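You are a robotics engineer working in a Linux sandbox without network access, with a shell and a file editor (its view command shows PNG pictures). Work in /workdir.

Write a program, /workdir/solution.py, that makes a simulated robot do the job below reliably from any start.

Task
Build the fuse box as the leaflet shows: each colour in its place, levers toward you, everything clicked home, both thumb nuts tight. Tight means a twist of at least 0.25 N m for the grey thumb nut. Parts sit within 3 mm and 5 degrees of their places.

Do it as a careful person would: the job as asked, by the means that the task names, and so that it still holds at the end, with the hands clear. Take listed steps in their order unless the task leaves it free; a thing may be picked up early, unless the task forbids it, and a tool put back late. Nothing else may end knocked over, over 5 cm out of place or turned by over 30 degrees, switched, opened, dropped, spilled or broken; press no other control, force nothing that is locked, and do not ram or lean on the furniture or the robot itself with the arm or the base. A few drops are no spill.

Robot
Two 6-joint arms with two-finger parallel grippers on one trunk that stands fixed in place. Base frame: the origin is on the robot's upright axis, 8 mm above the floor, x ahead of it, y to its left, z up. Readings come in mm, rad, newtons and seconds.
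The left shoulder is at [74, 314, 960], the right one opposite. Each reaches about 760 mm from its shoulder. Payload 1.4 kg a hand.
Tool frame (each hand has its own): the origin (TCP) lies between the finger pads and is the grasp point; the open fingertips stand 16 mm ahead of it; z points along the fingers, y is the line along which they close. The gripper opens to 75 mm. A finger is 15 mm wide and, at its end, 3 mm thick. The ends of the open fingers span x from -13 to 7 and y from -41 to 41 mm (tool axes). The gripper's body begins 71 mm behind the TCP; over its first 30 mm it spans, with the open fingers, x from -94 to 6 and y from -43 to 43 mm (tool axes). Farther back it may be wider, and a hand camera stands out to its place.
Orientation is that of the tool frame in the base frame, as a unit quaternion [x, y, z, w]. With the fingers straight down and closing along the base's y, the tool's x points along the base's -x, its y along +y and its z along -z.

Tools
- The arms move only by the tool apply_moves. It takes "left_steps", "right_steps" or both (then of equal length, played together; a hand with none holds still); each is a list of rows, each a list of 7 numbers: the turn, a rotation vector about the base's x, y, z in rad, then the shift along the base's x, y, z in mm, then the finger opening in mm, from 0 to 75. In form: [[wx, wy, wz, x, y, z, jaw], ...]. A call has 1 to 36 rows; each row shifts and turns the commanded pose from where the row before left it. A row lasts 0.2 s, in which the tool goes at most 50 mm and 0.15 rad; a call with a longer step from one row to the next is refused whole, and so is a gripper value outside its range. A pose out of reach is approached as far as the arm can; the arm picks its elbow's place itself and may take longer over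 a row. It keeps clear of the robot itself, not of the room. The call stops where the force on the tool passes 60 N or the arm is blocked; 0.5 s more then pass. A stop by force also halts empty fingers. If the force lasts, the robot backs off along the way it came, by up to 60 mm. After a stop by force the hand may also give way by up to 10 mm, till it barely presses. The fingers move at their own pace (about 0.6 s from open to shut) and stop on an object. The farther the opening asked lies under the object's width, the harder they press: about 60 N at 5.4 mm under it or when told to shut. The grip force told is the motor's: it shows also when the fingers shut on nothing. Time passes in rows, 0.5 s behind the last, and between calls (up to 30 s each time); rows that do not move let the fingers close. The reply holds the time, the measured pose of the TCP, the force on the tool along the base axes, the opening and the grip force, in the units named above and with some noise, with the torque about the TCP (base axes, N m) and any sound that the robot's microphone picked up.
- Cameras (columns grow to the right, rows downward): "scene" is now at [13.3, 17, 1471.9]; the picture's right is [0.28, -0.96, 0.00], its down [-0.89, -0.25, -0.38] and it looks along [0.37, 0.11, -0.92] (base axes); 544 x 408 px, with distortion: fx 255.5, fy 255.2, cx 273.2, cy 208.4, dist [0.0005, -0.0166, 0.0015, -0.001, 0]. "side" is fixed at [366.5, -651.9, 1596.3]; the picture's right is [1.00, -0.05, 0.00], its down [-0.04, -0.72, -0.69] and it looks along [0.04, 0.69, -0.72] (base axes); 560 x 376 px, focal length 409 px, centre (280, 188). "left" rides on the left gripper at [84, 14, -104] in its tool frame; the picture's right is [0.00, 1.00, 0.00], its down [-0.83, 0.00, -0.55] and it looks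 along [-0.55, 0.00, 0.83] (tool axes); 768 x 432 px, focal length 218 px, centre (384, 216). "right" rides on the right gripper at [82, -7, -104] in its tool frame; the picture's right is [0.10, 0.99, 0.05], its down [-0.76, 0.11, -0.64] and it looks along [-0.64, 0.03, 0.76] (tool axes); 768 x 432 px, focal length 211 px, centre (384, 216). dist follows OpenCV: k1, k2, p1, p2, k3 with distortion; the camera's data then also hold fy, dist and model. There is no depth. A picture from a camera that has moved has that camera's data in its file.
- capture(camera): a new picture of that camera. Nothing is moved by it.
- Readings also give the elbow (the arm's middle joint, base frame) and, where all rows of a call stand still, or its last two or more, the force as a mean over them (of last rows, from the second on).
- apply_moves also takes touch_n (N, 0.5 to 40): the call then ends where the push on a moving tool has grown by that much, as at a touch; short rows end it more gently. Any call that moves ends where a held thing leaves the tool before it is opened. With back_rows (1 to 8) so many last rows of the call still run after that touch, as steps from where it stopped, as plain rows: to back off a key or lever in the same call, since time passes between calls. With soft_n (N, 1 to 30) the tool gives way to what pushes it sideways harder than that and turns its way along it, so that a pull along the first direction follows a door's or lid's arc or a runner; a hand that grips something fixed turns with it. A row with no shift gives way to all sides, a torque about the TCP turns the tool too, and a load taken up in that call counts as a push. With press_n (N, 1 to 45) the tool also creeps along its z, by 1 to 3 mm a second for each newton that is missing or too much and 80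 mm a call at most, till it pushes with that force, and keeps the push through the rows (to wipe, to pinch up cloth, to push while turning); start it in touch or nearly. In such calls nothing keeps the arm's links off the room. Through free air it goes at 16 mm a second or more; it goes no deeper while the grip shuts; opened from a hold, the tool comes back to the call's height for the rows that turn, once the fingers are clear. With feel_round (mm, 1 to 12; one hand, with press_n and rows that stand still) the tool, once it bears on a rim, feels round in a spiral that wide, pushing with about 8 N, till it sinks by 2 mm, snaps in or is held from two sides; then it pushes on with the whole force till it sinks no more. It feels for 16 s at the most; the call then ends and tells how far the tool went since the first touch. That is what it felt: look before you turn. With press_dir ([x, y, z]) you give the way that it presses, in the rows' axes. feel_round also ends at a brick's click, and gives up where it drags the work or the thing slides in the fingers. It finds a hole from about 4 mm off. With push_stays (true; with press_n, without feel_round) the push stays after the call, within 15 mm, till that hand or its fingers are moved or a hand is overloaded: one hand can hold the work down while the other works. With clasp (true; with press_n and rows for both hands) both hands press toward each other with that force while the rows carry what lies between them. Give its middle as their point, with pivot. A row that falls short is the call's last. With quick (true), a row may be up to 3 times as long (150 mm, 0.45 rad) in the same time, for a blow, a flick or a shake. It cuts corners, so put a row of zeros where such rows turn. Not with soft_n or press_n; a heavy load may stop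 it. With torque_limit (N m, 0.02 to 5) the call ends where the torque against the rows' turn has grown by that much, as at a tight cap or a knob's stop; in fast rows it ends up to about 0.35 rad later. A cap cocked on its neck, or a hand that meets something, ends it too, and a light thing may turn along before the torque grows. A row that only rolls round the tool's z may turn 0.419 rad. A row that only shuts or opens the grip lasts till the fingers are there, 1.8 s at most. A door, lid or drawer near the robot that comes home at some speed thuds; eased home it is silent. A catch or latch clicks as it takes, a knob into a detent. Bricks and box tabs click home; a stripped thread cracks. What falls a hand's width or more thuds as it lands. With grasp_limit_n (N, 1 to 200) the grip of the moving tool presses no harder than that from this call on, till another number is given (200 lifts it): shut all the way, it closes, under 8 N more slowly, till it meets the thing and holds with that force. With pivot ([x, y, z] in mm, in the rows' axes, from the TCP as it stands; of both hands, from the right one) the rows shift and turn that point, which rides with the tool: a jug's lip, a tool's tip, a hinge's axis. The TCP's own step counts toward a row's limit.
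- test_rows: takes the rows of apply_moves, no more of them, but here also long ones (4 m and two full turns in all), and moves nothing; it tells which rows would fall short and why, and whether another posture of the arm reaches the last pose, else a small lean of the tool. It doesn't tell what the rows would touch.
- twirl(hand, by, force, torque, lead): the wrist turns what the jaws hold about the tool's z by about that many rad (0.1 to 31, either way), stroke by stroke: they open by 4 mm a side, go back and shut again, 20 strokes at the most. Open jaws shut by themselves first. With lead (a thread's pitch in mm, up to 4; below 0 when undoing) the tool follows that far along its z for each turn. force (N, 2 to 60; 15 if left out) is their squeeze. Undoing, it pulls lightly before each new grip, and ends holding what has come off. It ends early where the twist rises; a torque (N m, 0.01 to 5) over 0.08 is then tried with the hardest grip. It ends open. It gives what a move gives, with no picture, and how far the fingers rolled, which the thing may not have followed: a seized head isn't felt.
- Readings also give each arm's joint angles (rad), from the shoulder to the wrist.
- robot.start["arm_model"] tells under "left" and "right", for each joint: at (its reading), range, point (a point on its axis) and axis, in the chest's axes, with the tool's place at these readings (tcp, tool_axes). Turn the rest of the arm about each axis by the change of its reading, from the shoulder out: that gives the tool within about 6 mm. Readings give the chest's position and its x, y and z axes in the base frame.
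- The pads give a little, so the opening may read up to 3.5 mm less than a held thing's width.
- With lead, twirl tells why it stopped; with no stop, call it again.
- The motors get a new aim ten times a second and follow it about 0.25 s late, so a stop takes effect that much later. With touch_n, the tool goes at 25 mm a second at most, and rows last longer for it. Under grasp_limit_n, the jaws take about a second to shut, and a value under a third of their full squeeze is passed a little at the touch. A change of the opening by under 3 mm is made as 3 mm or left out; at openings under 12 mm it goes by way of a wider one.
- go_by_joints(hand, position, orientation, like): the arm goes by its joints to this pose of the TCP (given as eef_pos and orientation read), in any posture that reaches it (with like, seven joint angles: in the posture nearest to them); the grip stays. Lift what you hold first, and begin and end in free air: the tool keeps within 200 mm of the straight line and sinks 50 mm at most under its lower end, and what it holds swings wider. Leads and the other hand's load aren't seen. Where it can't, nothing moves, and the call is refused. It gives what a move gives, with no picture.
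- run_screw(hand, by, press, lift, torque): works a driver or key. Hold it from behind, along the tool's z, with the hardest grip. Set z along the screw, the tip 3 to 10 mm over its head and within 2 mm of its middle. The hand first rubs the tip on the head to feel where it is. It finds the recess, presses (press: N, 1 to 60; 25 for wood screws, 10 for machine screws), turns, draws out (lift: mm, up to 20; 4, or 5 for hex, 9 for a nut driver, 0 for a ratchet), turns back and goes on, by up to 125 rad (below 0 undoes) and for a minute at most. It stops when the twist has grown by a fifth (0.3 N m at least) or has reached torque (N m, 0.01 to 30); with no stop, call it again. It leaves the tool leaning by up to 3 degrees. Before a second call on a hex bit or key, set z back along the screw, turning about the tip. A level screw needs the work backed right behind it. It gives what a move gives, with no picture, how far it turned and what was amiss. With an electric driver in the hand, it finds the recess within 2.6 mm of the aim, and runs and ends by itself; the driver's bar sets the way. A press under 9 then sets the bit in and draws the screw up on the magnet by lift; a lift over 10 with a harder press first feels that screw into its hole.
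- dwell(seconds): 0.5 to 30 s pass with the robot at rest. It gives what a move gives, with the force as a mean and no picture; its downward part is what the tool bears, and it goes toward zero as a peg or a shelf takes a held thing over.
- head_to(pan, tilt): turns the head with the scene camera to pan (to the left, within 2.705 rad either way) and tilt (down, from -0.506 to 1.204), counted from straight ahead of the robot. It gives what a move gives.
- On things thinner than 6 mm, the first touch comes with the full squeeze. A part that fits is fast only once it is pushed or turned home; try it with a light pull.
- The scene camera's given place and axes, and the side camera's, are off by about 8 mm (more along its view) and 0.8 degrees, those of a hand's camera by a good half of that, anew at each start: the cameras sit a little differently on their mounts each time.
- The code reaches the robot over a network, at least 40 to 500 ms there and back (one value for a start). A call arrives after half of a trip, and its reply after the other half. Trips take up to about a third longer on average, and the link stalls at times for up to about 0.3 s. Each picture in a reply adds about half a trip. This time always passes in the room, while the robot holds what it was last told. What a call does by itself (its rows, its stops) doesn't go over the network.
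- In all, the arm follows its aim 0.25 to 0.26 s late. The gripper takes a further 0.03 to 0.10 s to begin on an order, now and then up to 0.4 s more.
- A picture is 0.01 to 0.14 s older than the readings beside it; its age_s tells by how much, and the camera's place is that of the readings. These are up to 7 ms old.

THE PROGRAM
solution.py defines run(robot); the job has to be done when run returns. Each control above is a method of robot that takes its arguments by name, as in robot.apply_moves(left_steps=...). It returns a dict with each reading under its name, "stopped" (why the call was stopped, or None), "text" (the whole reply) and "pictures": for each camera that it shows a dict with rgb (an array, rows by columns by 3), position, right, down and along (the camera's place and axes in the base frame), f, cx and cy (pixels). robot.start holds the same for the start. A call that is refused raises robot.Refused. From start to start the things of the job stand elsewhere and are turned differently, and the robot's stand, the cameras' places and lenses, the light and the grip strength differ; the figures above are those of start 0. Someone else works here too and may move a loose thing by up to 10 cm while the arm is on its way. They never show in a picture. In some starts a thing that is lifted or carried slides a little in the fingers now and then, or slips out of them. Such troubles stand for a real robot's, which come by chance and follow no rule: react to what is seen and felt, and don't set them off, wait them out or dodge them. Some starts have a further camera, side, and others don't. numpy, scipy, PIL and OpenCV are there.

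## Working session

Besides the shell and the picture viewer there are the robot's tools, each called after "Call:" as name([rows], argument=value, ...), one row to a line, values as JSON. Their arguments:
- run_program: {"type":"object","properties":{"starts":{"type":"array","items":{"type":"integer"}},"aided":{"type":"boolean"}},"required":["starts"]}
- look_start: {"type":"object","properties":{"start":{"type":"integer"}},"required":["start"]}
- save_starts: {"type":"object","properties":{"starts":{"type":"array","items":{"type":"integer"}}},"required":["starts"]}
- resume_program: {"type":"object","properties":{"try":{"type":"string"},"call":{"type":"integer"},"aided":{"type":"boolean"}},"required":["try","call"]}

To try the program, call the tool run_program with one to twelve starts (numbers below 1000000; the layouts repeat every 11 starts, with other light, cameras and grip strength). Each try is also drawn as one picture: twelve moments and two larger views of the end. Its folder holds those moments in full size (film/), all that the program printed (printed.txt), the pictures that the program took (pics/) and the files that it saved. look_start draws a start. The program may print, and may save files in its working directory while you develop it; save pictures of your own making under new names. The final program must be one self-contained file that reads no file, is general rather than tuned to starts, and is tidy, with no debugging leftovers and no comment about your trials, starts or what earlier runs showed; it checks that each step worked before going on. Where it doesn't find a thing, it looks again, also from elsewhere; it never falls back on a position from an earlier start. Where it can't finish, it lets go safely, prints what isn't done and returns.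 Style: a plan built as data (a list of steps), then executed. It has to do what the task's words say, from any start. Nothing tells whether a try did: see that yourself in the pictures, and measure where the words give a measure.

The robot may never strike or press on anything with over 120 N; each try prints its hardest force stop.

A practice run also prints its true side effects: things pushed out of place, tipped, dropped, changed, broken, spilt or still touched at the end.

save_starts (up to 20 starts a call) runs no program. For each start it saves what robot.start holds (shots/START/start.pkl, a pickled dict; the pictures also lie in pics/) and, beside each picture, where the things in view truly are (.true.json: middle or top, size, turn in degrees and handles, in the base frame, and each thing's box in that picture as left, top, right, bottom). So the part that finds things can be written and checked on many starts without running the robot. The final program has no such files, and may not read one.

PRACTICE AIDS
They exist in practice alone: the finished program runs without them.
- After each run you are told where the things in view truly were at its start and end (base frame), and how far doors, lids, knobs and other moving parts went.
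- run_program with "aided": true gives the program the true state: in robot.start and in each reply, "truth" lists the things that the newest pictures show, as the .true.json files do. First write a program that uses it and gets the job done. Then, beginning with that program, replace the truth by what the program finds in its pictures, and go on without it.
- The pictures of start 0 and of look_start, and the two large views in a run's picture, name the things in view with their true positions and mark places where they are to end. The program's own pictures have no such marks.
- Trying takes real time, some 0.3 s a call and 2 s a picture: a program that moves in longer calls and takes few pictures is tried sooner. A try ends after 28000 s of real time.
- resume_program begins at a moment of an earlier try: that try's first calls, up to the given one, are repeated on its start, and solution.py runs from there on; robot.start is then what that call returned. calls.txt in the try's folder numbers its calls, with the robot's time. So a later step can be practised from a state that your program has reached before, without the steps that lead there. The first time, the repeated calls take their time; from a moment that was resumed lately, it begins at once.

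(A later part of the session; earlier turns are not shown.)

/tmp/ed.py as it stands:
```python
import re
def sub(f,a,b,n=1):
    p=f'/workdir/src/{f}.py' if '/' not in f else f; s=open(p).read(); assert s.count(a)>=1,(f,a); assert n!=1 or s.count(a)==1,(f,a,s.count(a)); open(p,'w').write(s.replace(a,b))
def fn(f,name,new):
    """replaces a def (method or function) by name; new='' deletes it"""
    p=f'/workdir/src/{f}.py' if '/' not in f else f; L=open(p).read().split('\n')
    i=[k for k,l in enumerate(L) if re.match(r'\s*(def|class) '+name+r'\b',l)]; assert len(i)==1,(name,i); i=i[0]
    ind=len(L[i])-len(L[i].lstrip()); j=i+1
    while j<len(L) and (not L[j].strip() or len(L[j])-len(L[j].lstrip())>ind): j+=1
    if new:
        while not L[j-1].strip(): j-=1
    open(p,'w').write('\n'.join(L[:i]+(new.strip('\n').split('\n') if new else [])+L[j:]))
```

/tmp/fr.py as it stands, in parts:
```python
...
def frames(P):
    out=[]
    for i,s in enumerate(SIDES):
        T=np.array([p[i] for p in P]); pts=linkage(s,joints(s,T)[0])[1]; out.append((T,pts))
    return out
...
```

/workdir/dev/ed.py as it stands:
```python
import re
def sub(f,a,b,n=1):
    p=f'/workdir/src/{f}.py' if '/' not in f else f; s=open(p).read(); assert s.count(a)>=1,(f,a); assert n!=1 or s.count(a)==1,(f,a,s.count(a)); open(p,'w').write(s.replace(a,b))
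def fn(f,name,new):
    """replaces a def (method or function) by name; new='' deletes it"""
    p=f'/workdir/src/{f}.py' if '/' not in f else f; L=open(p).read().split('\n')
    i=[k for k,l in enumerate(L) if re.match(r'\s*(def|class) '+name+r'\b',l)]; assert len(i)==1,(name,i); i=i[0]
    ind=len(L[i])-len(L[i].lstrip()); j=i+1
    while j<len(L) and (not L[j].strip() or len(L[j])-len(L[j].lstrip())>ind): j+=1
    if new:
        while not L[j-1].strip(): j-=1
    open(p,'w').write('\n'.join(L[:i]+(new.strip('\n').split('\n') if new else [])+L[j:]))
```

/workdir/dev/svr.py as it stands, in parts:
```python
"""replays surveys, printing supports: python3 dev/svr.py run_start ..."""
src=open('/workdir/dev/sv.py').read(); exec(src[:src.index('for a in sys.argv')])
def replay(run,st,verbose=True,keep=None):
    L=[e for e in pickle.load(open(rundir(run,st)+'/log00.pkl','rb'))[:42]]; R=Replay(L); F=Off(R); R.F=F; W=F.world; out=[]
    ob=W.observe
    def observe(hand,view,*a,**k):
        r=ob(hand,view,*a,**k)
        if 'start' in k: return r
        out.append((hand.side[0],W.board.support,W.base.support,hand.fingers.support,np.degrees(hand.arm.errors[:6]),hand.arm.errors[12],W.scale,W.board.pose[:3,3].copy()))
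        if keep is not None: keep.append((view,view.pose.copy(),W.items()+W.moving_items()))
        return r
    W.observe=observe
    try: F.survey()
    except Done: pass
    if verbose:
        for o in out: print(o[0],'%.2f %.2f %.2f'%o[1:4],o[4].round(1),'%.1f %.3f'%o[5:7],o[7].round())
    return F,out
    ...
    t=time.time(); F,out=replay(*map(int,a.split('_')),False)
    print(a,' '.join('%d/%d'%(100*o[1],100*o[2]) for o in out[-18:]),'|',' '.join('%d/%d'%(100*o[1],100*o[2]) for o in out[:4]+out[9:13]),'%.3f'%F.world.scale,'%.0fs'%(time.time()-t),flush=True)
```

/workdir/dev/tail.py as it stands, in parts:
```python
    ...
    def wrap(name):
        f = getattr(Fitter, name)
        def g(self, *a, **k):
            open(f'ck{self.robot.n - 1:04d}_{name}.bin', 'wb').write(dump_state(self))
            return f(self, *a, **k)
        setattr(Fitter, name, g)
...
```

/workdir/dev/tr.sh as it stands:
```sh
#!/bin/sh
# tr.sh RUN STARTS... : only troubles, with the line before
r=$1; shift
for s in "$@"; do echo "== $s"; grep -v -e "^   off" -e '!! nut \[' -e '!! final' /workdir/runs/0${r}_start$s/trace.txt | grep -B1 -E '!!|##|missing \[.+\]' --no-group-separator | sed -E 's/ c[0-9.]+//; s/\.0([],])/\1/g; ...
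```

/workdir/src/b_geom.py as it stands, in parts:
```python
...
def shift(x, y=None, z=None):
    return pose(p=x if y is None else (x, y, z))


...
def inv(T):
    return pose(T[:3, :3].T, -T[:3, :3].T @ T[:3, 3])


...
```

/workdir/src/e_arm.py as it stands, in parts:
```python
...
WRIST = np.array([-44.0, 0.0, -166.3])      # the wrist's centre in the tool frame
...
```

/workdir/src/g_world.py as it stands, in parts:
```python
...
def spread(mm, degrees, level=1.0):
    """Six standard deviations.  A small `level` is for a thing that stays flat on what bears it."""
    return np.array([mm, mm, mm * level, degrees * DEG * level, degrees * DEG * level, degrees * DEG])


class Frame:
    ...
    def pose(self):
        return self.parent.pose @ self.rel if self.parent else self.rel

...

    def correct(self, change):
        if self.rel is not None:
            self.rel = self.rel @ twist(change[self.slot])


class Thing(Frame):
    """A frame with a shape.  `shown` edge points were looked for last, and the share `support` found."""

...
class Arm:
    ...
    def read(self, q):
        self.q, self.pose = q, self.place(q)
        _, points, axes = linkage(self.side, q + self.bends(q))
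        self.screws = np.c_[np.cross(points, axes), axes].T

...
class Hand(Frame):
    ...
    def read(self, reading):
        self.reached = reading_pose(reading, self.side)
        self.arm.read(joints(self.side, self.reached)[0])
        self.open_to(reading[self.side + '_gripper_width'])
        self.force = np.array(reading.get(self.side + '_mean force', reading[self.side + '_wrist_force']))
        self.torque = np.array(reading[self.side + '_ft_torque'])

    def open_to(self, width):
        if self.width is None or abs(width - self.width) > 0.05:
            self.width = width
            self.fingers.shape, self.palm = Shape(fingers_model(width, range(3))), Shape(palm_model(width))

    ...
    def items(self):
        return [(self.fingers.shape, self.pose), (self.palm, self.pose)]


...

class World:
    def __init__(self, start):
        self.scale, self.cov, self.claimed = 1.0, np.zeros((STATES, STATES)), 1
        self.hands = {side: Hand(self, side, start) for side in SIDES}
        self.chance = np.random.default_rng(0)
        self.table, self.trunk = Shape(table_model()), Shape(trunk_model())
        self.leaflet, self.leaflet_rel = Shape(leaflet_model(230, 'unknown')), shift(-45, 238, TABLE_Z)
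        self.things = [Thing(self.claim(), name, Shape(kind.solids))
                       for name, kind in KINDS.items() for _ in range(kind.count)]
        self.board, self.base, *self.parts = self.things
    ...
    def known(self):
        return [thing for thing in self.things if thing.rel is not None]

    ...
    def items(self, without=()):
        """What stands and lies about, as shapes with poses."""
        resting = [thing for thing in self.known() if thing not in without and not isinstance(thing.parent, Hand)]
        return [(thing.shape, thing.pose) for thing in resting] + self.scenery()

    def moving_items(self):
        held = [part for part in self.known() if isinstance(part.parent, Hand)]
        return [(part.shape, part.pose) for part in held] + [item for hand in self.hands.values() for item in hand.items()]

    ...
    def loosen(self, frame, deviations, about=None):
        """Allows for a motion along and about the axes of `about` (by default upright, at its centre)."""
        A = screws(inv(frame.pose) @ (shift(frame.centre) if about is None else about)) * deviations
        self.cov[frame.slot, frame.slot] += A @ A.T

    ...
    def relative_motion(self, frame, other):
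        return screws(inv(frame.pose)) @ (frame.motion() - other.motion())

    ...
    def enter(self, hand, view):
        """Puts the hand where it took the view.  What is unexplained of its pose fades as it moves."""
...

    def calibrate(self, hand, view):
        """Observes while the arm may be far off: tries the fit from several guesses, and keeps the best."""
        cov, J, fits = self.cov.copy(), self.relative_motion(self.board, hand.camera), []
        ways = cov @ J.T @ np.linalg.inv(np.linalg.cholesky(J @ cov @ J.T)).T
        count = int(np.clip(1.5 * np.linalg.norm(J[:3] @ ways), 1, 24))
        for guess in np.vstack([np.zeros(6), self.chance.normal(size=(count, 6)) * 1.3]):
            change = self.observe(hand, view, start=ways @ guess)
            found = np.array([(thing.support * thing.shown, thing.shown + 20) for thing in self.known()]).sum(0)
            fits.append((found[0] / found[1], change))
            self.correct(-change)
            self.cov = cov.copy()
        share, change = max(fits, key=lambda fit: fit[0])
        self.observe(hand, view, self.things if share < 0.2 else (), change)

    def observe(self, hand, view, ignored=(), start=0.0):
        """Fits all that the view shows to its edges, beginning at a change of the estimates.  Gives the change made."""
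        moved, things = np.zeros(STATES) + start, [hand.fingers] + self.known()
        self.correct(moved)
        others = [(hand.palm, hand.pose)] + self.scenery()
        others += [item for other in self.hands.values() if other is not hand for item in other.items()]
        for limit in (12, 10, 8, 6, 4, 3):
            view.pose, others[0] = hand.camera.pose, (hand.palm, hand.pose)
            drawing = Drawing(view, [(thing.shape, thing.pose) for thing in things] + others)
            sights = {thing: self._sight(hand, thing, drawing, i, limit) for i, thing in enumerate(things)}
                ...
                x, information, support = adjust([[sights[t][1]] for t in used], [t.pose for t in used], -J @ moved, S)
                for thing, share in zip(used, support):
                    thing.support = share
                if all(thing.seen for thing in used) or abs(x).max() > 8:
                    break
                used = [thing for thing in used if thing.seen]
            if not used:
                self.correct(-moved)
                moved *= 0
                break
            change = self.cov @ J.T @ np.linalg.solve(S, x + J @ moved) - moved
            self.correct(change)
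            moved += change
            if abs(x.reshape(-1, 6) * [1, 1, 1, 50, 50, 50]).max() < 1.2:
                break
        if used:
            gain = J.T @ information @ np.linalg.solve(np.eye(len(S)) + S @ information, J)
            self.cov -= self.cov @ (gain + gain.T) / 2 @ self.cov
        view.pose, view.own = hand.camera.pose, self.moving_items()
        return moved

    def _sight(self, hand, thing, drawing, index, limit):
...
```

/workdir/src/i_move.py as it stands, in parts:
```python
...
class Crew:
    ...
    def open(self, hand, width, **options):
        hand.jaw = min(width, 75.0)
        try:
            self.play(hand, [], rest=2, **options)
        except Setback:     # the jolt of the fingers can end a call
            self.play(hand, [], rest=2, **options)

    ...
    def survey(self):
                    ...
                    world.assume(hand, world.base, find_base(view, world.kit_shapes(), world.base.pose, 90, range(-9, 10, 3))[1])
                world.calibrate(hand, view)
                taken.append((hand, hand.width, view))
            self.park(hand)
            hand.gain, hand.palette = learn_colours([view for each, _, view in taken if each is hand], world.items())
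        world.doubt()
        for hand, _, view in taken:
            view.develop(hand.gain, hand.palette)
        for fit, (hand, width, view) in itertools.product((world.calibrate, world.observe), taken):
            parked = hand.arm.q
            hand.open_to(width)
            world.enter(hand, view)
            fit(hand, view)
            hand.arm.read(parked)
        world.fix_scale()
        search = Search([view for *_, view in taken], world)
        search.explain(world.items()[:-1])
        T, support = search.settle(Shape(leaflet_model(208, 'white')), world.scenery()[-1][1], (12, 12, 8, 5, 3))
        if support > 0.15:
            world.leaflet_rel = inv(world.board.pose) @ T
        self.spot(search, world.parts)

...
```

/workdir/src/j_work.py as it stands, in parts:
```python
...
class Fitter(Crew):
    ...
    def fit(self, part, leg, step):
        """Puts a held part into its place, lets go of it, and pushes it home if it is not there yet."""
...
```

```bash
cd /workdir && python3 - <<'E'
exec(open('dev/ed.py').read())
fn('g_world','calibrate','''    def calibrate(self, hand, view):
        """Observes while the arm may be far off: tries the fit from several guesses, and keeps the best if it is good."""
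        J, fits = self.relative_motion(self.board, hand.camera), []
        ways = self.cov @ J.T @ np.linalg.inv(np.linalg.cholesky(J @ self.cov @ J.T)).T
        count = int(np.clip(2 * np.linalg.norm(J[:3] @ ways) - 5, 0, 20))
        view.own = self.moving_items()
        undo = remember([self, view, *self.frames()])
        for guess in np.vstack([np.zeros(6), self.chance.normal(size=(count, 6)) * 1.3]):
            self.observe(hand, view, start=ways @ guess)
            found, sought = np.sum([(thing.support * thing.shown, thing.shown + 20) for thing in self.known()], axis=0)
            fits.append((found / sought, remember([self, view, *self.frames()])))
            if found > 0.45 * sought:
                return
            undo()
        max(fits + [(0.2, undo)], key=lambda fit: fit[0])[1]()
''')
sub('g_world','''                moved *= 0
''','')
sub('g_world','''        return moved
''','')
sub('g_world','''beginning at a change of the estimates.  Gives the change made."""''','''from a `start`ing change on, and corrects the estimates by that."""''')
sub('g_world','''            self.cov -= self.cov @ (gain''','''            self.cov = self.cov - self.cov @ (gain''')
sub('g_world','''    def correct(self, change):
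        for hand in self.hands.values():
            for frame in (hand.arm, hand, hand.camera):
                frame.correct(change)
        for thing in self.things:
            thing.correct(change)
''','''    def frames(self):
        return [frame for hand in self.hands.values() for frame in (hand.arm, hand, hand.camera)] + self.things

    def correct(self, change):
        for frame in self.frames():
            frame.correct(change)
''')
sub('g_world','''class World:
''','''def remember(objects):
    """A function that sets the objects' attributes back to what they are now."""
    saved = [(each, dict(vars(each))) for each in objects]

    def recall():
        for each, attributes in saved:
            vars(each).update(attributes)

    return recall


class World:
''')
s=open('dev/svr.py').read()
a=s.index('    ob=W.observe'); b=s.index('    try: F.survey')
s=s[:a]+'''    def wrap(f):
        def g(hand,view,*a,**k):
            f(hand,view,*a,**k)
            if 'start' in k: cnt[0]+=1; return
            out.append((hand.side[0],W.board.support,W.base.support,hand.fingers.support,np.degrees(hand.arm.errors[:6]),hand.arm.errors[12],W.scale,W.board.pose[:3,3].copy(),cnt[0])); cnt[0]=0
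            if keep is not None: keep.append((view,view.pose.copy(),W.items()+W.moving_items()))
        return g
    cnt=[0]; W.observe=wrap(W.observe); W.calibrate=wrap(W.calibrate)
'''+s[b:]
s=s.replace("o[7].round())","o[7].round(),o[8])").replace("'%.3f'%F.world.scale,","'%.3f'%F.world.scale,sum(o[8] for o in out),")
open('dev/svr.py','w').write(s)
E
export OMP_NUM_THREADS=1; (python3 dev/svr.py 29_69 29_73 29_74 29_75 & python3 dev/svr.py 29_71 29_68 29_72 28_58; wait)
```

```text
29_71 44/56 36/48 39/50 42/51 31/0 10/8 38/25 32/38 35/52 47/41 43/50 40/47 36/33 13/0 38/36 43/35 43/50 42/55 | 47/58 41/50 41/54 54/52 56/46 45/51 42/50 39/30 0.956 67 16s
29_68 53/55 45/30 46/53 53/49 55/58 33/33 41/44 44/47 51/57 51/48 40/52 44/55 41/39 29/52 50/40 57/36 44/50 37/59 | 55/54 55/52 49/58 53/51 49/51 42/52 51/56 50/40 1.022 44 12s
29_69 38/47 35/48 27/43 33/40 33/0 21/26 33/26 29/40 33/46 48/44 40/48 39/46 35/49 37/0 38/0 54/0 30/0 49/54 | 45/48 38/48 36/47 41/38 46/49 42/53 40/52 36/49 0.972 138 30s
29_73 41/58 36/56 28/54 41/56 14/33 32/35 44/24 34/50 39/62 50/53 44/55 41/53 46/46 40/63 48/53 47/40 43/47 42/63 | 54/55 47/58 42/56 49/58 62/56 47/56 46/55 52/52 0.960 42 11s
29_72 44/42 34/41 45/49 40/35 26/46 32/0 40/0 36/45 34/52 58/53 46/54 44/48 47/59 38/59 41/23 59/41 44/49 39/57 | 56/47 38/49 53/51 44/37 60/55 47/55 54/51 49/59 1.031 83 18s
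29_74 62/56 50/55 39/48 50/48 43/66 34/39 49/48 44/49 55/59 56/55 60/53 44/51 53/58 53/60 18/47 31/43 34/47 51/55 | 61/55 51/57 49/55 51/49 55/55 56/54 46/51 55/58 1.014 46 12s
28_58 47/45 45/41 31/48 47/32 37/50 24/6 36/16 28/9 37/47 59/56 52/52 42/48 52/42 54/0 62/0 66/0 42/52 54/64 | 45/53 50/48 34/53 52/33 62/60 54/53 44/54 52/45 0.971 59 13s
29_75 56/58 54/56 51/51 51/43 40/67 44/32 35/41 44/52 38/54 55/55 58/50 52/48 56/53 35/47 57/0 54/0 44/46 48/57 | 59/56 56/55 46/55 54/43 63/56 58/54 56/55 58/57 0.970 45 11s
```

```bash
cd /workdir && ./q "
exec(open('dev/svr.py').read())
for st in (68,69):
  F,out=replay(29,st,False)
  for o in out[:4]+out[8:10]+out[17:36]+out[-1:]: print(o[0],'%.2f %.2f %.2f'%o[1:4],o[4].round(1),'%.1f %.3f'%o[5:7],o[7].round(),o[8])
"
```

```text
l 0.55 0.54 0.61 [ 0.7  0.4  0.3  2.1  0.4 -2.3] -0.0 1.004 [448. 140. 748.] 1
l 0.56 0.52 0.52 [ 0.7 -0.2  0.1  3.   0.6 -2. ] 0.0 1.024 [450. 138. 745.] 1
l 0.49 0.58 0.63 [ 0.3 -0.3 -0.2  3.  -0.  -2.9] 0.0 1.006 [451. 140. 751.] 1
l 0.53 0.51 0.72 [ 0.1 -0.4  1.1  1.4 -0.2 -3.5] 0.6 1.014 [449. 139. 744.] 1
l 0.52 0.57 0.62 [ 0.6 -0.7  1.3  1.4  0.2 -3.3] 0.8 1.019 [450. 142. 743.] 1
r 0.50 0.51 0.66 [ 1.8  0.8  0.3 -0.5  2.8  0.8] 0.0 1.020 [452. 148. 744.] 1
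r 0.45 0.60 0.39 [ 1.4 -0.1  0.9  0.2  2.7  1.2] -1.3 1.022 [452. 143. 746.] 1
l 0.53 0.55 0.63 [ 0.9 -0.9  0.6  2.1  0.1 -3.4] 0.4 1.021 [452. 142. 745.] 1
l 0.54 0.53 0.53 [ 1.4 -0.7  0.6  2.6  0.6 -2. ] 0.4 1.025 [451. 142. 743.] 1
l 0.47 0.59 0.64 [ 1.1 -0.8  0.   2.8 -0.1 -3.1] 0.5 1.004 [452. 145. 751.] 1
l 0.53 0.49 0.73 [ 1.  -0.7  1.3  1.2 -0.2 -3.4] 1.0 1.013 [451. 145. 743.] 1
l 0.55 0.59 0.72 [ 1.2 -0.9  1.3  1.4 -0.1 -3.3] 1.4 1.016 [451. 146. 743.] 1
l 0.33 0.33 0.57 [ 1.2 -1.   1.4  1.4  0.1 -3.3] 1.0 1.020 [451. 146. 743.] 3
l 0.41 0.44 0.68 [ 1.2 -0.8  1.2  1.4  0.1 -3.4] 1.1 1.019 [451. 146. 742.] 2
l 0.45 0.48 0.64 [ 1.3 -0.7  1.3  1.3  0.2 -3.3] 1.0 1.019 [451. 146. 742.] 1
l 0.51 0.58 0.64 [ 1.4 -0.9  1.3  1.3  0.2 -3.3] 1.4 1.018 [451. 147. 742.] 1
r 0.53 0.52 0.66 [ 1.9  0.6  1.1 -1.   3.1  1. ] -1.3 1.018 [450. 144. 743.] 1
r 0.41 0.52 0.41 [1.7 0.5 0.6 0.2 2.9 1. ] -1.3 1.019 [450. 144. 746.] 1
r 0.45 0.56 0.66 [1.6 0.6 0.5 0.2 2.8 0.9] -2.1 1.019 [451. 145. 745.] 1
r 0.47 0.41 0.49 [ 1.6  0.6  0.7 -0.   2.8  1. ] 0.5 1.019 [451. 145. 745.] 2
r 0.31 0.56 0.60 [ 1.5  0.5  0.8 -0.1  2.8  1.1] -0.2 1.021 [451. 144. 745.] 1
r 0.50 0.41 0.63 [ 1.4  0.4  0.9 -0.   2.7  1.1] -0.5 1.022 [451. 143. 745.] 2
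r 0.56 0.35 0.48 [ 1.4  0.3  1.  -0.   2.7  1.1] -0.8 1.022 [451. 143. 745.] 1
r 0.46 0.51 0.60 [1.4 0.2 0.9 0.  2.7 1.1] -0.9 1.022 [451. 143. 745.] 1
r 0.38 0.60 0.39 [ 1.4  0.1  1.  -0.1  2.7  1.1] -1.2 1.022 [451. 143. 745.] 1
r 0.38 0.60 0.39 [ 1.3  0.4  0.9 -0.1  2.7  1.1] -1.8 1.022 [452. 142. 744.] 0
l 0.46 0.49 0.45 [-0.2  0.1  0.2  2.7 -0.5 -0.1] -0.0 0.994 [ 498. -104.  740.] 18
l 0.39 0.48 0.35 [0.4 0.1 1.1 3.7 0.7 2.3] -0.0 0.949 [482. -92. 747.] 19
l 0.37 0.47 0.55 [-0.1 -0.7  1.1  4.5  0.9  2.4] 0.1 0.965 [478. -99. 749.] 5
l 0.41 0.38 0.53 [ 0.1 -0.6  1.1  4.7  1.1  2.4] 9.7 0.974 [479. -98. 749.] 3
l 0.37 0.48 0.38 [-0.5 -0.3  0.5  4.6  0.7  1.8] 13.2 0.972 [ 477. -104.  748.] 1
r 0.46 0.50 0.58 [ 2.8 -1.2 -0.  -1.3 -0.5  1.5] 0.0 0.971 [502. -77. 748.] 1
r 0.54 0.55 0.56 [ 2.6 -0.7 -0.5 -2.2 -1.   1. ] 0.9 0.972 [505. -74. 746.] 1
l 0.38 0.48 0.43 [3.4 0.  0.6 4.4 0.6 1.9] 11.9 0.970 [506. -72. 745.] 21
l 0.36 0.48 0.38 [3.5 0.  0.8 4.5 0.7 2.2] 11.9 0.952 [502. -69. 750.] 18
l 0.33 0.47 0.57 [ 3.5 -0.4  1.   4.5  0.8  2.3] 11.9 0.962 [501. -72. 750.] 5
l 0.38 0.37 0.54 [ 3.5 -0.3  1.   4.5  0.9  2.3] 18.3 0.968 [502. -72. 748.] 3
l 0.33 0.00 0.54 [ 3.5 -0.1  1.   4.3  0.9  2.1] 18.9 0.967 [502. -72. 748.] 1
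l 0.24 0.26 0.41 [ 3.4 -0.2  1.   4.4  0.8  1.9] 18.9 0.970 [502. -73. 747.] 3
l 0.33 0.27 0.49 [3.4 0.  0.8 4.4 0.8 1.8] 18.8 0.970 [503. -73. 747.] 2
l 0.34 0.44 0.51 [ 3.4 -0.2  0.4  4.6  0.7  1.8] 18.9 0.970 [503. -73. 748.] 2
l 0.33 0.47 0.36 [ 3.5 -0.2  0.6  4.5  0.7  1.7] 19.4 0.970 [503. -73. 748.] 1
r 0.49 0.53 0.59 [ 3.1 -0.8 -0.6 -1.8 -0.7  1. ] 0.9 0.970 [503. -73. 748.] 1
r 0.41 0.53 0.59 [ 2.8 -0.9 -0.5 -1.7 -0.8  1. ] 0.9 0.971 [503. -73. 747.] 1
r 0.40 0.52 0.63 [ 2.9 -0.9 -0.5 -1.9 -0.7  1. ] 0.9 0.971 [504. -73. 747.] 1
r 0.36 0.49 0.39 [ 2.9 -0.8 -0.5 -2.1 -0.7  1.1] 0.9 0.971 [504. -72. 747.] 2
r 0.38 0.00 0.61 [ 3.  -0.7 -0.6 -2.2 -0.7  0.9] 1.0 0.972 [505. -72. 746.] 1
r 0.41 0.00 0.66 [ 2.9 -0.7 -0.5 -2.2 -0.8  0.9] 1.2 0.972 [504. -73. 746.] 4
r 0.57 0.00 0.66 [ 2.8 -0.9 -0.4 -2.3 -0.9  0.9] 2.1 0.972 [504. -73. 746.] 1
r 0.31 0.00 0.64 [ 2.8 -0.8 -0.5 -2.3 -1.   0.9] 1.8 0.972 [504. -73. 745.] 2
r 0.49 0.54 0.58 [ 2.8 -0.7 -0.6 -2.3 -1.   0.9] 1.4 0.972 [504. -73. 745.] 1
r 0.49 0.55 0.58 [ 2.8 -0.7 -0.7 -2.3 -1.1  0.9] 2.2 0.972 [504. -73. 745.] 0
```

```bash
cd /workdir && python3 - <<'E'
exec(open('dev/ed.py').read())
sub('i_move','''        for fit, (hand, width, view) in itertools.product((world.calibrate, world.observe), taken):
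            parked = hand.arm.q
            hand.open_to(width)
            world.enter(hand, view)
            fit(hand, view)
''','''        for play, (hand, width, view) in itertools.product((0, 1), taken):      # for the arms, then for the views' poses
            parked = hand.arm.q
            hand.open_to(width)
            world.enter(hand, view)
            world.loosen(hand, play * spread(1, 0.25), hand.pose @ shift(WRIST))
            world.calibrate(hand, view)
''')
s=open('dev/svr.py').read()
s=s.replace("    def wrap(f):","""    if os.environ.get('PERT'):
        g=np.random.default_rng(int(os.environ['PERT'])+st)
        for h in F.hands: h.arm.errors[:6]+=np.radians([1.2,.6,.6,1.5,1.2,1.5])*g.normal(size=6)
    def wrap(f):""")
open('dev/svr.py','w').write(s)
E
ls -d runs/02[2-9]_start* | while read d; do [ -f $d/log00.pkl ] && echo $d; done | sed 's/runs\/0//; s/start//' | tr '\n' ' ' > /tmp/svs; cat /tmp/svs; echo; export OMP_NUM_THREADS=1; tr ' ' '\n' < /tmp/svs | grep -v ^27 | tail -32 | PERT=1 xargs -P2 -n4 python3 dev/svr.py 2>&1 | cut -c1-200
```

```text
25_33 25_37 25_41 25_43 26_34 26_35 26_36 26_38 26_39 26_42 26_52 28_55 28_56 28_58 28_59 28_60 28_62 28_65 29_68 29_69 29_71 29_72 29_73 29_74 29_75 
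26_34 49/44 63/50 44/51 49/51 58/54 43/41 45/47 45/47 53/56 54/57 64/55 48/53 54/57 53/61 37/49 52/23 35/49 58/61 | 49/47 61/50 51/48 47/50 53/58 61/56 45/55 53/63 1.024 76 13s
25_33 52/51 37/54 42/55 50/32 34/60 47/40 48/42 40/44 40/59 60/50 59/50 45/47 58/42 41/56 44/46 52/23 44/48 41/52 | 51/48 45/54 52/56 59/32 62/48 59/50 45/48 59/42 1.002 94 17s
25_37 55/56 35/56 43/54 45/55 30/72 30/40 41/38 39/49 35/62 56/57 32/52 44/50 38/37 39/50 45/43 50/50 50/49 36/56 | 52/60 41/56 46/56 49/54 59/59 37/50 50/54 39/37 0.983 84 14s
26_35 35/52 38/52 40/49 43/52 35/51 32/39 34/40 33/53 38/53 46/48 38/51 41/48 43/43 29/59 49/39 50/38 43/49 38/57 | 25/47 46/52 41/49 51/49 56/46 42/48 41/49 47/45 1.023 99 19s
25_41 51/50 55/57 43/56 46/42 40/65 28/44 50/51 40/50 56/58 59/57 57/54 45/55 55/57 51/58 22/46 32/45 51/51 53/59 | 56/50 58/56 45/57 52/42 54/58 55/54 44/55 54/58 1.016 76 13s
26_36 47/58 42/53 34/56 43/35 29/65 34/16 36/34 35/46 35/53 47/47 35/48 43/49 39/42 25/0 40/38 44/42 48/40 30/45 | 53/60 55/54 39/55 55/35 53/46 39/49 44/42 45/40 0.969 99 16s
25_43 53/49 46/55 45/49 48/49 49/59 57/38 62/21 44/53 48/57 58/57 56/55 46/54 48/46 47/63 52/46 65/51 42/51 48/55 | 53/55 44/55 40/54 44/51 56/51 57/54 44/54 47/46 1.022 64 10s
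26_38 49/50 47/48 39/55 55/33 38/56 33/6 42/13 44/48 45/63 47/46 37/47 36/44 33/34 27/56 42/0 44/0 36/39 34/51 | 47/56 59/52 41/54 63/32 49/46 39/46 36/44 34/37 0.957 136 22s
26_39 54/51 41/56 44/52 42/48 42/38 35/0 46/0 34/50 33/53 61/57 47/54 43/53 50/62 45/58 47/40 63/51 43/52 45/62 | 55/55 41/55 45/55 47/49 58/54 34/25 43/52 51/58 1.030 99 18s
28_56 43/50 55/48 39/49 44/52 39/51 31/41 34/42 28/50 37/58 53/52 52/53 46/51 45/47 39/67 25/36 38/28 42/53 48/57 | 48/46 60/49 46/50 48/52 53/53 53/53 45/51 48/47 1.028 109 20s
26_42 53/47 55/53 45/53 49/52 45/59 38/35 42/45 40/49 58/59 51/54 56/56 45/48 50/49 32/51 40/8 50/27 38/37 48/57 | 50/50 55/48 45/55 50/54 51/52 53/49 46/53 49/48 0.971 110 21s
26_52 53/54 44/57 44/59 38/53 39/57 29/37 31/46 43/57 47/55 60/54 53/55 51/51 44/48 41/51 41/51 42/52 46/51 52/59 | 52/53 51/55 52/62 45/50 60/55 52/56 49/54 47/50 1.020 100 18s
28_58 51/47 46/47 32/48 46/31 38/48 28/8 39/17 30/10 37/48 59/57 54/51 43/49 51/44 55/0 61/0 67/0 42/54 54/64 | 47/52 51/50 34/53 51/34 61/57 53/53 45/53 51/45 0.971 113 24s
28_59 58/56 42/55 44/51 49/49 35/66 34/44 46/24 49/48 39/61 53/58 40/58 49/51 34/43 52/46 40/52 52/54 47/49 43/52 | 57/58 44/54 43/54 48/50 54/58 41/57 47/48 37/46 0.981 73 12s
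28_55 60/47 56/47 53/54 57/42 56/63 48/34 48/35 54/48 45/45 53/49 59/50 47/51 58/53 52/55 45/33 57/42 46/49 57/53 | 54/49 53/49 49/55 55/46 59/49 56/49 46/51 58/57 1.001 82 17s
28_62 48/48 47/49 35/49 50/57 47/0 34/32 42/38 39/43 48/61 45/51 48/55 45/54 50/39 44/0 59/0 59/0 41/57 44/56 | 0/45 48/50 37/50 54/58 50/51 47/54 46/54 49/38 0.959 113 24s
28_60 46/43 37/43 36/46 47/28 38/38 38/38 31/21 37/40 42/51 51/46 51/53 43/46 43/40 40/49 50/43 47/48 48/50 39/51 | 44/43 41/44 34/48 46/28 63/55 51/53 45/50 43/42 0.959 197 37s
29_71 45/57 36/52 37/52 44/52 32/0 29/10 39/25 32/40 37/57 51/48 43/50 43/49 37/34 37/34 44/38 47/44 44/50 42/55 | 46/55 42/51 42/54 54/51 59/43 44/51 39/45 37/31 0.957 105 19s
28_65 37/47 34/50 31/49 31/46 24/54 40/33 39/42 35/43 30/51 49/51 45/58 41/55 41/46 42/61 45/49 55/50 46/53 42/53 | 39/48 39/49 39/47 36/45 50/52 45/56 41/54 43/46 1.024 167 35s
29_68 54/54 56/52 48/58 53/49 56/59 34/33 44/43 46/48 51/57 51/48 40/53 44/55 46/40 31/56 50/41 58/36 47/51 38/61 | 50/53 56/50 48/58 54/49 47/49 43/52 50/56 50/40 1.021 77 15s
29_72 54/46 35/45 45/48 42/36 26/47 33/0 43/0 37/46 34/52 60/54 45/54 43/49 48/58 37/60 41/24 58/39 46/57 38/58 | 55/48 38/48 53/52 44/37 59/50 46/55 53/50 50/59 1.031 125 23s
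29_73 41/58 37/59 29/53 39/57 16/41 32/36 45/24 39/52 39/62 51/54 43/55 40/54 47/46 40/59 49/53 56/44 50/52 43/64 | 55/55 46/56 42/56 53/55 55/51 47/56 45/55 54/50 0.960 82 16s
29_74 61/56 50/56 40/49 51/47 44/66 32/43 50/50 43/49 53/60 56/55 62/53 47/50 55/57 53/61 19/46 34/49 35/50 52/55 | 56/54 47/54 49/55 51/48 55/55 56/54 48/51 56/58 1.014 76 15s
29_69 37/45 34/47 28/45 33/47 34/0 23/29 32/23 30/43 31/42 46/46 41/51 40/51 39/52 40/0 46/0 61/0 34/0 51/55 | 40/49 25/24 32/48 39/36 51/54 42/52 40/52 40/52 0.972 192 38s
29_75 57/59 54/56 51/52 51/43 42/71 45/34 40/45 45/52 38/54 57/55 58/54 50/50 54/52 41/48 58/0 58/0 47/50 48/56 | 47/51 57/56 45/54 54/42 61/56 58/54 56/55 58/57 0.970 74 13s
```

```bash
cd /workdir && export OMP_NUM_THREADS=1; (PERT=7 python3 dev/svr.py $(cat /tmp/svs) > /tmp/pert7.txt 2>&1 &) ; N=200 W=120 dev/tr.sh 29 73 | awk -F'[][]' '$2>450 || /##/' | head -70;  N=200 W=120 dev/tr.sh 29 74 | awk -F'[][]' '$2>270 || /##/' | head -60; N=30 dev/tr.sh 29 68 71 72 75
```

```text
## failed grommet 266
## failed grommet 450
[469] earth bar pick r at[39,3,7] yz z[-0.3,-1,0] sk0 lean15
[472] !! earth bar is not where it was
[480] earth bar pick r at[39,-5,7] yz z[-0.3,1,0] sk0 lean12
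[495] !! fingers shut to 0.0 mm, not 14.4 mm
[522] earth bar pick r at[-39,0,7] yz z[0,1,0] sk0 lean0
[525] !! earth bar is not where it was
[571] !! it is not in sight
[592] earth bar hand_over l at[14,0,10] yy z[-0.3,0,-1] sk0.0 lean34
[612] !! fingers shut to 0.0 mm, not 10.6 mm
[703] switch pick r at[0,0,51] yy z[0.9,0,-0.5] sk0 lean32
[708] !! switch is not where it was
[716] switch pick r at[-13,0,51] yy z[1,0,0.3] sk0 lean20
[718] !! switch is not where it was
[726] switch pick r at[0,-31,20] yz z[1,0,0] sk0 lean9
[728] !! switch is not where it was
[736] switch pick r at[-10,31,20] yz z[0.9,-0.4,0] sk0 lean24
[738] !! switch is not where it was
[765] switch pick r at[-10,-31,20] yz z[0.9,0.4,0] sk0 lean21
[768] !! switch is not where it was
[776] switch pick r at[13,0,51] yy z[-1,0,0.3] sk0 lean14
[778] !! switch is not where it was
[786] switch pick r at[0,-31,20] yz z[-1,0,0] sk0 lean4
[788] !! switch is not where it was
[815] switch pick r at[0,31,20] yz z[-1,0,0] sk0 lean0
[818] !! switch is not where it was
[826] switch pick r at[-15,0,57] yy z[0.7,0,0.7] sk0 lean46
[828] !! switch is not where it was
[836] switch pick r at[15,0,57] yy z[-0.7,0,0.7] sk0 lean40
[840] !! switch is not where it was
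[867] switch pick r at[10,31,20] yz z[-0.9,-0.4,0] sk0 lean25
[872] !! switch is not where it was
[899] switch pick r at[0,-31,20] yz z[0.9,0.5,0] sk0 lean33
[904] !! switch is not where it was
[931] switch pick r at[17,-36,20] yz z[-1,-0.3,0] sk0 lean17
[936] !! switch is not where it was
[963] switch pick r at[0,31,20] yz z[-0.9,-0.5,0] sk0 lean32
[966] !! switch is not where it was
[993] switch pick r at[13,-31,20] yz z[-1,-0.3,0] sk0 lean16
[996] !! switch is not where it was
[1023] switch pick r at[17,0,51] yy z[-0.8,0,0.6] sk0 lean33
[1026] !! switch is not where it was
[1072] switch pick r at[-13,31,20] yz z[1,0.1,0] sk0 lean8
[1074] !! switch is not where it was
## failed switch 1074
[1124] blue pick l at[2,0,63] yy z[0.3,0,-1] sk0 lean18
[1126] !! blue is not where it was
[1126] blue pick l at[5,0,62] yy z[0.5,0,-0.9] sk0 lean29
[1128] !! blue is not where it was
[1128] blue drag l from[-282,311,-0] by[-0,-40,0] at[-10,-26,23] lean44
[1131] !! blue is not where it was
[1185] yellow pick l at[2,0,61] yy z[0.3,0,-1] sk0 lean15
[1187] !! yellow is not where it was
[1372] yellow pick l at[-5,31,20] yz z[1,0.3,0] sk0 lean15
[1375] !! yellow is not where it was
[1383] yellow pick r at[5,0,51] yy z[-1,0,0.3] sk0 lean15
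[1386] !! yellow is not where it was
[1394] yellow pick r at[-1,31,20] yz z[-1,0,0] sk0 lean0
[1398] !! yellow is not where it was
[1562] green pick l at[-6,0,54] yy z[0.9,0,0.5] sk0 lean32
[1564] !! green is not where it was
[1572] green pick l at[0,0,51] yy z[-0.7,0,-0.7] sk0 lean45
[1585] !! fingers do not get round the green
[1604] green pick r at[7,0,51] yy z[-0.7,0,-0.7] sk0 lean44
[1619] !! fingers do not get round the green
[1619] green pick r at[7,0,51] yy z[-0.5,0,-0.9] sk0 lean59
[1621] !! green is not where it was
[1631] green pick r at[7,0,58] yy z[-0.7,0,-0.7] sk0 lean45
[1635] !! green is not as it seemed
## failed grommet 156
## failed grommet 270
[282] earth bar hand_over l at[15,0,7] yy z[0,0,-1] sk0.0 lean41
[301] !! fingers shut to 0.0 mm, not 11.1 mm
[301] earth bar hand_over l at[15,0,7] yy z[0,0,-1] sk0.0 lean41
[306] !! earth bar is not as it seemed
[306] earth bar hand_over l at[15,0,7] yy z[0,0,-1] sk0.0 lean41
[326] !! fingers shut to 0.0 mm, not 11.1 mm
[326] earth bar hand_over l at[15,0,7] yy z[0,0,-1] sk0.0 lean41
[344] !! fingers shut to 0.0 mm, not 11.1 mm
[344] earth bar hand_over l at[15,0,7] yy z[0,0,-1] sk0.0 lean41
[361] !! fingers shut to 0.0 mm, not 11.1 mm
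[361] earth bar hand_over l at[15,0,7] yy z[0,0,-1] sk0.0 lean41
[381] !! fingers shut to 0.0 mm, not 11.1 mm
[381] earth bar hand_over l at[15,0,7] yy z[0,0,-1] sk0.0 lean41
[400] !! fingers shut to 0.0 mm, not 11.1 mm
[400] earth bar hand_over l at[15,0,7] yy z[0,0,-1] sk0.0 lean41
[417] !! fingers shut to 0.0 mm, not 11.1 mm
[417] earth bar hand_over l at[15,0,7] yy z[0,0,-1] sk0.0 lean78
[435] !! fingers shut to 6.7 mm, not 11.1 mm
[435] earth bar hand_over l at[15,0,7] yy z[0,0,-1] sk0.0 lean78
[454] !! fingers shut to 7.0 mm, not 11.1 mm
[475] earth bar fit
[477] !! earth bar has slid in the fingers
[501] switch pick l at[3,0,54] yy z[-0.6,0,-0.8] sk0 lean53
[503] !! switch is not where it was
[562] red pick l at[0,0,53] yx z[0,0.5,-0.9] sk0 lean29
[564] !! red is not where it was
[564] !! no way to bring it is found
[1194] brown busbar pick l at[0,0,7] yy z[0,0,-1] sk-13 lean0
[1197] !! brown busbar is not as it seemed
[1233] blue busbar pick l at[0,0,7] yy z[0,0,-1] sk27 lean0
[1243] !! fingers do not get round the blue busbar
[1294] cover fit
[1298] !! right arm fell short
[1298] cover fit
[1302] !! right arm fell short
[1302] cover fit
[1306] !! right arm fell short
[1306] cover fit
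[1310] !! right arm fell short
[1310] cover fit
[1328] !! right arm fell short
[1328] cover fit
[1333] !! right arm fell short
[1333] cover fit
[1337] !! right arm fell short
[1337] cover fit
[1349] !! right arm fell short
[1349] cover fit
[1360] !! right arm fell short
[1360] cover hand_over l at[-116,-12,55] yx z[0,1,-0.3] sk0.0 lean48
[1362] !! right arm fell short
[1382] cover fit
[1384] !! left arm fell short
[1384] cover fit
[1411] !! left arm fell short
[1411] cover fit
[1472] !! cover has slid in the fingers
[1472] cover fit
== 68
[1143] nut fit
## calls 1296 cpu 201
== 71
missing ['blue busbar'] scale 0.956
[42] grommet pick r at[10,0,12] yy z[-0.3,0,-1] sk0 lean15
[44] !! grommet is not where it was
[44] grommet pick r at[0,0,18] yx z[0,-0.5,-0.9] sk0 lean48
[46] !! grommet is not where it was
[962] blue busbar drag l from[-495,215,-9] by[0,-200,0] at[-16,5,7] lean53
[972] !! blue busbar is not where it was
[980] blue busbar drag l from[-494,212,-8] by[0,-180,0] at[-16,4,7] lean49
[990] !! blue busbar is not where it was
[1428] nut fit
## calls 1585 cpu 389
== 72
[580] blue lay [310,-100]
[581] !! stopped in row 8 (left hand): the held thing left the tool
[581] !! blue has slipped out
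[754] orange pick l at[0,0,55] yy z[-0.9,0,-0.5] sk0 lean30
[770] !! fingers do not get round the orange
[811] orange fit
[866] !! orange is not home
[866] orange pick l at[5,0,66] yy z[0.5,0,-0.9] sk0 lean31
[889] !! stopped in row 8 (left hand): the held thing left the tool
[889] !! orange has slipped out
[922] orange pick r at[-11,0,55] yy z[0.5,0,-0.9] sk0 lean55
[924] !! orange is not where it was
[1119] cover lay [410,360]
[1120] !! stopped in row 20 (left hand): the arm was blocked
[1120] cover lay [410,360]
[1122] !! cover has slid in the fingers
[1122] cover lay [410,360]
[1126] !! left arm fell short
[1402] nut pick l at[0,0,12] yy z[0.6,0,-0.8] sk0 lean40
[1405] !! nut is not where it was
[1426] nut fit
## calls 1637 cpu 256
== 75
[143] earth bar pick l at[0,0,9] yy z[-0.3,0,-1] sk0 lean15
[145] !! earth bar is not as it seemed
[183] switch pick l at[-15,0,55] yy z[0.9,0,0.5] sk0 lean30
[187] !! switch is not as it seemed
[674] brown busbar pick l at[51,-5,2] yz z[-0.3,1,0] sk-6 lean15
[692] !! brown busbar is not as it seemed
[704] brown busbar pick r at[67,-4,2] yz z[0,1,0] sk0 lean0
[707] !! brown busbar is not as it seemed
[740] brown busbar fit
[765] !! no way to bring it is found
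[783] blue busbar drag l from[-160,211,-8] by[-80,-0,0] at[-30,6,7] lean53
[793] !! no way to bring it is found
[801] !! no way to bring it is found
[809] !! no way to bring it is found
[817] !! no way to bring it is found
[825] !! no way to bring it is found
[833] !! no way to bring it is found
[841] !! no way to bring it is found
[849] !! no way to bring it is found
[857] !! no way to bring it is found
[865] !! no way to bring it is found
[873] !! no way to bring it is found
[881] !! no way to bring it is found
[1349] nut fit
## calls 1490 cpu 355
```

```bash
cd /workdir && grep -n -E '^\[(12[6-9][0-9]|15[0-9][0-9])\]' runs/029_start74/trace.txt | cut -c1-130 | head -24; ./q "
L=loadlog(29,74); calls(L,1286,1303,'cover')
L=loadlog(29,72); print(); calls(L,1112,1132,'cover')
" | cut -c1-220; grep -E '^\[(1[01][0-9][0-9]|12[0-9][0-9])\]' runs/029_start72/trace.txt | cut -c1-130
```

```text
147:[1281] cover pick c6.1 r at[116,-30,53] yx z[0.0,0.5,-0.9] sk0 lean30
148:[1294] cover fit c0.0
149:[1298] !! cover: the right arm fell short
150:[1298] cover fit c1.2
182:[1523] !! cover: the left arm fell short
184:[1523] cover lay c28.6 [457.0,432.0]
1286 r 2 [-0.3, 0.6, -0.6]  -> [576.7, -211.2, 831.5] F [3, 1, 0] w 20.2 
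1287 cap r [600, -90, 783] y-85 t0 [753, 813] base 0.00
1288 r 4 [0.1, 0.0, -18.0]  -> [576.9, -210.9, 815.6] F [1, 0, 1] w 20.2 
1289 cap r [600, -90, 783] y-85 t0 [753, 813] base 0.00
1290 r 2 [0.0, 0.0, 0.0] {'grasp_limit_n': 200} -> [577.2, -210.7, 815.3] F [0, 0, 2] w 11.5 
1291 r 3 [-0.0, -0.0, 3.0]  -> [577.2, -211.1, 816.4] F [1, 0, -2] w 11.5 
1292 r 2 [-0.1, -0.0, 8.0]  -> [574.1, -211.9, 820.7] F [0, 1, -3] w 11.5 
1293 cap r [596, -92, 785] y-86 t1 [753, 817] | cover [331.6, 99.0, 1.8] [-0.5, -0.5, -3.0] 1098 0.57 base 0.00
1294 r 17 [-137.1, 316.6, 66.6]  -> [435.3, 93.7, 891.4] F [6, 4, 5] w 11.5 
1295 cap r [453, 209, 855] y-82 t2 [819, 891] | cover [17.1, -5.9, 68.6] [-1.5, -2.1, -0.7] 1092 0.58 base 0.50
1296 r 2 [3.4, 13.4, -0.8]  -> [437.7, 100.9, 888.2] F [-5, -12, 0] w 11.5 
1297 r 3 [0.0, 0.0, 0.0]  -> [437.7, 100.9, 888.3] F [-5, -10, 0] w 11.5 
1298 r 5 [-3.8, -9.3, 1.5]  -> [434.3, 98.5, 891.5] F [-5, -8, 0] w 11.5 
1299 cap r [451, 214, 855] y-82 t3 [819, 892] | cover [13.2, -9.8, 68.1] [-1.5, -2.7, 0.1] 1087 0.63 base 0.43
1300 r 2 [6.1, 10.0, -0.8]  -> [437.8, 100.5, 888.5] F [-5, -9, 1] w 11.5 
1301 r 3 [0.0, 0.0, 0.0]  -> [437.8, 100.7, 888.2] F [-6, -11, 2] w 11.5 
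1302 r 5 [-4.4, -8.9, 0.6]  -> [437.2, 99.2, 889.5] F [5, 4, 4] w 11.5 
1303 cap r [454, 215, 854] y-82 t2 [819, 888] | cover [12.4, -7.0, 67.5] [-1.0, -2.2, 0.2] 1087 0.59 base 0.42

1112 l 4 [0.0, -0.1, -18.0]  -> [327.4, -113.9, 803.1] F [0, -1, 2] w 19.9 
1113 cap l [340, -218, 763] y100 t0 [733, 793] base 0.52
1114 l 2 [-0.5, -0.4, -1.6]  -> [326.3, -114.5, 801.6] F [0, 0, 0] w 19.9 
1115 l 2 [0.0, 0.0, 0.0] {'grasp_limit_n': 200} -> [326.4, -114.6, 801.5] F [0, 0, 2] w 11.8 
1116 l 3 [-0.0, 0.0, 3.0]  -> [326.6, -114.4, 802.4] F [-2, 2, -3] w 11.8 
1117 l 2 [-0.0, 0.0, 8.0]  -> [325.1, -111.1, 807.2] F [0, 0, -5] w 11.8 
1118 cap l [338, -213, 765] y100 t1 [733, 798] | cover [252.0, -214.2, -6.8] [0.4, 0.4, 179.0] 1373 0.44 base 0.51
1119 l 34 [106.6, 353.5, 1.6]  -> [411.6, -19.1, 918.0] F [0, -6, 2] w 11.8 stopped in row 20 (left hand): the arm was blocked; the commanded pose is now the measured one
1120 l 25 [21.0, 258.8, -105.5]  -> [418.5, 266.1, 808.7] F [0, 1, 8] w 11.8 
1121 cap l [404, 385, 776] y-71 t3 [741, 810] | cover [-323.7, -32.1, 0.9] [3.0, 0.3, 7.4] 971 0.42 base 0.40
1122 l 6 [-8.6, 0.1, 1.0]  -> [425.4, 263.6, 804.9] F [2, 0, 7] w 11.8 
1123 cap l [412, 381, 772] y-72 t0 [741, 802] | cover [-318.0, -26.8, -3.2] [-0.6, 0.1, 6.6] 916 0.39 base 0.42
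1124 l 3 [-0.0, 0.0, 4.1]  -> [425.8, 264.1, 805.5] F [-2, -1, 2] w 11.8 
1125 l 3 [0.0, 0.0, 0.0]  -> [425.7, 264.1, 805.5] F [-2, 0, 3] w 11.8 
1126 l 5 [-2.9, -23.3, 7.1]  -> [422.0, 241.1, 807.5] F [4, 0, -3] w 11.8 
1127 cap l [422, 361, 773] y-79 t1 [741, 804] | cover [-296.2, -20.7, -1.3] [0.8, 0.2, 0.1] 916 0.41 base 0.44
1128 l 2 [1.6, -0.4, 2.2]  -> [425.3, 241.4, 809.0] F [-4, 0, -4] w 11.8 
1129 l 2 [-1.6, -0.6, 0.7]  -> [424.1, 240.9, 809.4] F [2, 0, -5] w 11.8 
1130 l 2 [-0.6, -0.2, 0.3]  -> [423.1, 241.0, 809.3] F [3, -1, -6] w 11.8 
1131 l 5 [0.0, -0.0, -4.0]  -> [423.3, 241.0, 807.4] F [-6, 0, -3] w 11.8 
1132 l 4 [0.0, -0.0, -2.4]  -> [423.2, 241.5, 806.5] F [-6, 1, -2] w 11.8 
[1029] brown busbar pick c6.1 l at[0,0,7] yy z[0.0,0.0,-1.0] sk20 lean2
[1049] brown busbar fit c0.0
[1071] blue busbar pick c11.1 l at[0,0,12] yy z[-0.7,0.0,-0.7] sk-20 lean45
[1082] blue busbar fit c0.0
[1106] cover pick c15.2 l at[118,-12,51] yx z[0.0,-0.0,-1.0] sk0 lean0
[1119] cover lay c0.0 [410.0,360.0]
[1120] !! cover: stopped in row 20 (left hand): the arm was blocked
[1120] cover lay c10.6 [410.0,360.0]
[1122] !! cover: the cover has slid in the fingers
[1122] cover lay c10.7 [410.0,360.0]
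[1126] !! cover: the left arm fell short
[1126] cover lay c10.7 [410.0,360.0]
[1144] cover pick c4.5 l at[-118,-12,51] yx z[0.0,-0.0,-1.0] sk0 lean0
[1158] cover fit c0.0
[1191] strip pick c6.8 r at[60,0,12] yy z[-0.3,0.0,-1.0] sk0 lean15
[1205] strip fit c0.0
[1258] nut pick c2.4 l at[0,0,12] yy z[-0.4,0.0,-0.9] sk0 lean24
[1271] nut fit c0.0
```

```bash
cd /workdir && ./q "
L=loadlog(29,74); L2=loadlog(29,72)
for LL,ns in ((L,(1294,1296,1297,1300)),(L2,(1117,1119,1120,1124))):
  for e in LL:
    if e['n'] in ns:
      r=e['r']; print(e['n'],[ (np.degrees(r[s+'_joint angles']).round().astype(int).tolist(), r[s+'_eef_pos']) for s in SIDES], r['right_ft_torque'], r['left_ft_torque'])
L3=[dict(cap(L,1295),n=1),dict(cap(L,1299),n=2),dict(cap(L2,1118),n=3),dict(cap(L2,1123),n=4)]
show(L3,[1,2,3,4],win=None,s=1,mode='over')
"
```

```text
1294 [([-52, 11, 0, 94, 73, 90, 4], [236.4, 524.2, 971.7]), ([49, 55, 0, 45, 59, 108, 39], [435.3, 93.7, 891.4])] [0.7, -0.16, 0.16] [0.0, 0.03, 0.03]
1296 [([-52, 11, 0, 94, 73, 90, 4], [236.4, 524.3, 971.7]), ([49, 56, 0, 43, 58, 108, 39], [437.7, 100.9, 888.2])] [0.45, -0.09, 0.13] [0.01, 0.04, 0.0]
1297 [([-52, 11, 0, 94, 73, 90, 4], [236.4, 524.3, 971.7]), ([49, 56, 0, 43, 58, 108, 39], [437.7, 100.9, 888.3])] [0.26, -0.01, 0.05] [-0.01, -0.01, -0.01]
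1300 [([-52, 11, 0, 94, 73, 90, 4], [236.4, 524.3, 971.7]), ([49, 56, 0, 44, 58, 108, 39], [437.8, 100.5, 888.5])] [0.19, -0.03, 0.09] [-0.02, 0.0, 0.0]
1117 [([62, 50, 0, 73, 54, 90, -108], [325.1, -111.1, 807.2]), ([-51, 12, 0, 92, 73, 89, 6], [251.9, -523.2, 970.7])] [-0.02, 0.04, 0.01] [0.06, -0.15, -0.06]
1119 [([36, 37, 0, 71, 56, 59, -56], [411.6, -19.1, 918.0]), ([-51, 12, 0, 92, 73, 89, 6], [252.2, -523.0, 970.6])] [-0.01, 0.0, 0.07] [-0.43, -0.31, -0.88]
1120 [([2, 45, 0, 84, 59, 88, 19], [418.5, 266.1, 808.7]), ([-51, 12, 0, 92, 73, 89, 6], [251.8, -523.4, 970.6])] [-0.01, 0.01, -0.02] [-0.32, 0.56, -0.07]
1124 [([1, 57, 0, 67, 74, 85, 18], [425.8, 264.1, 805.5]), ([-51, 12, 0, 92, 73, 89, 6], [251.8, -523.4, 970.6])] [0.0, 0.0, -0.02] [-0.19, -0.54, -0.04]
```

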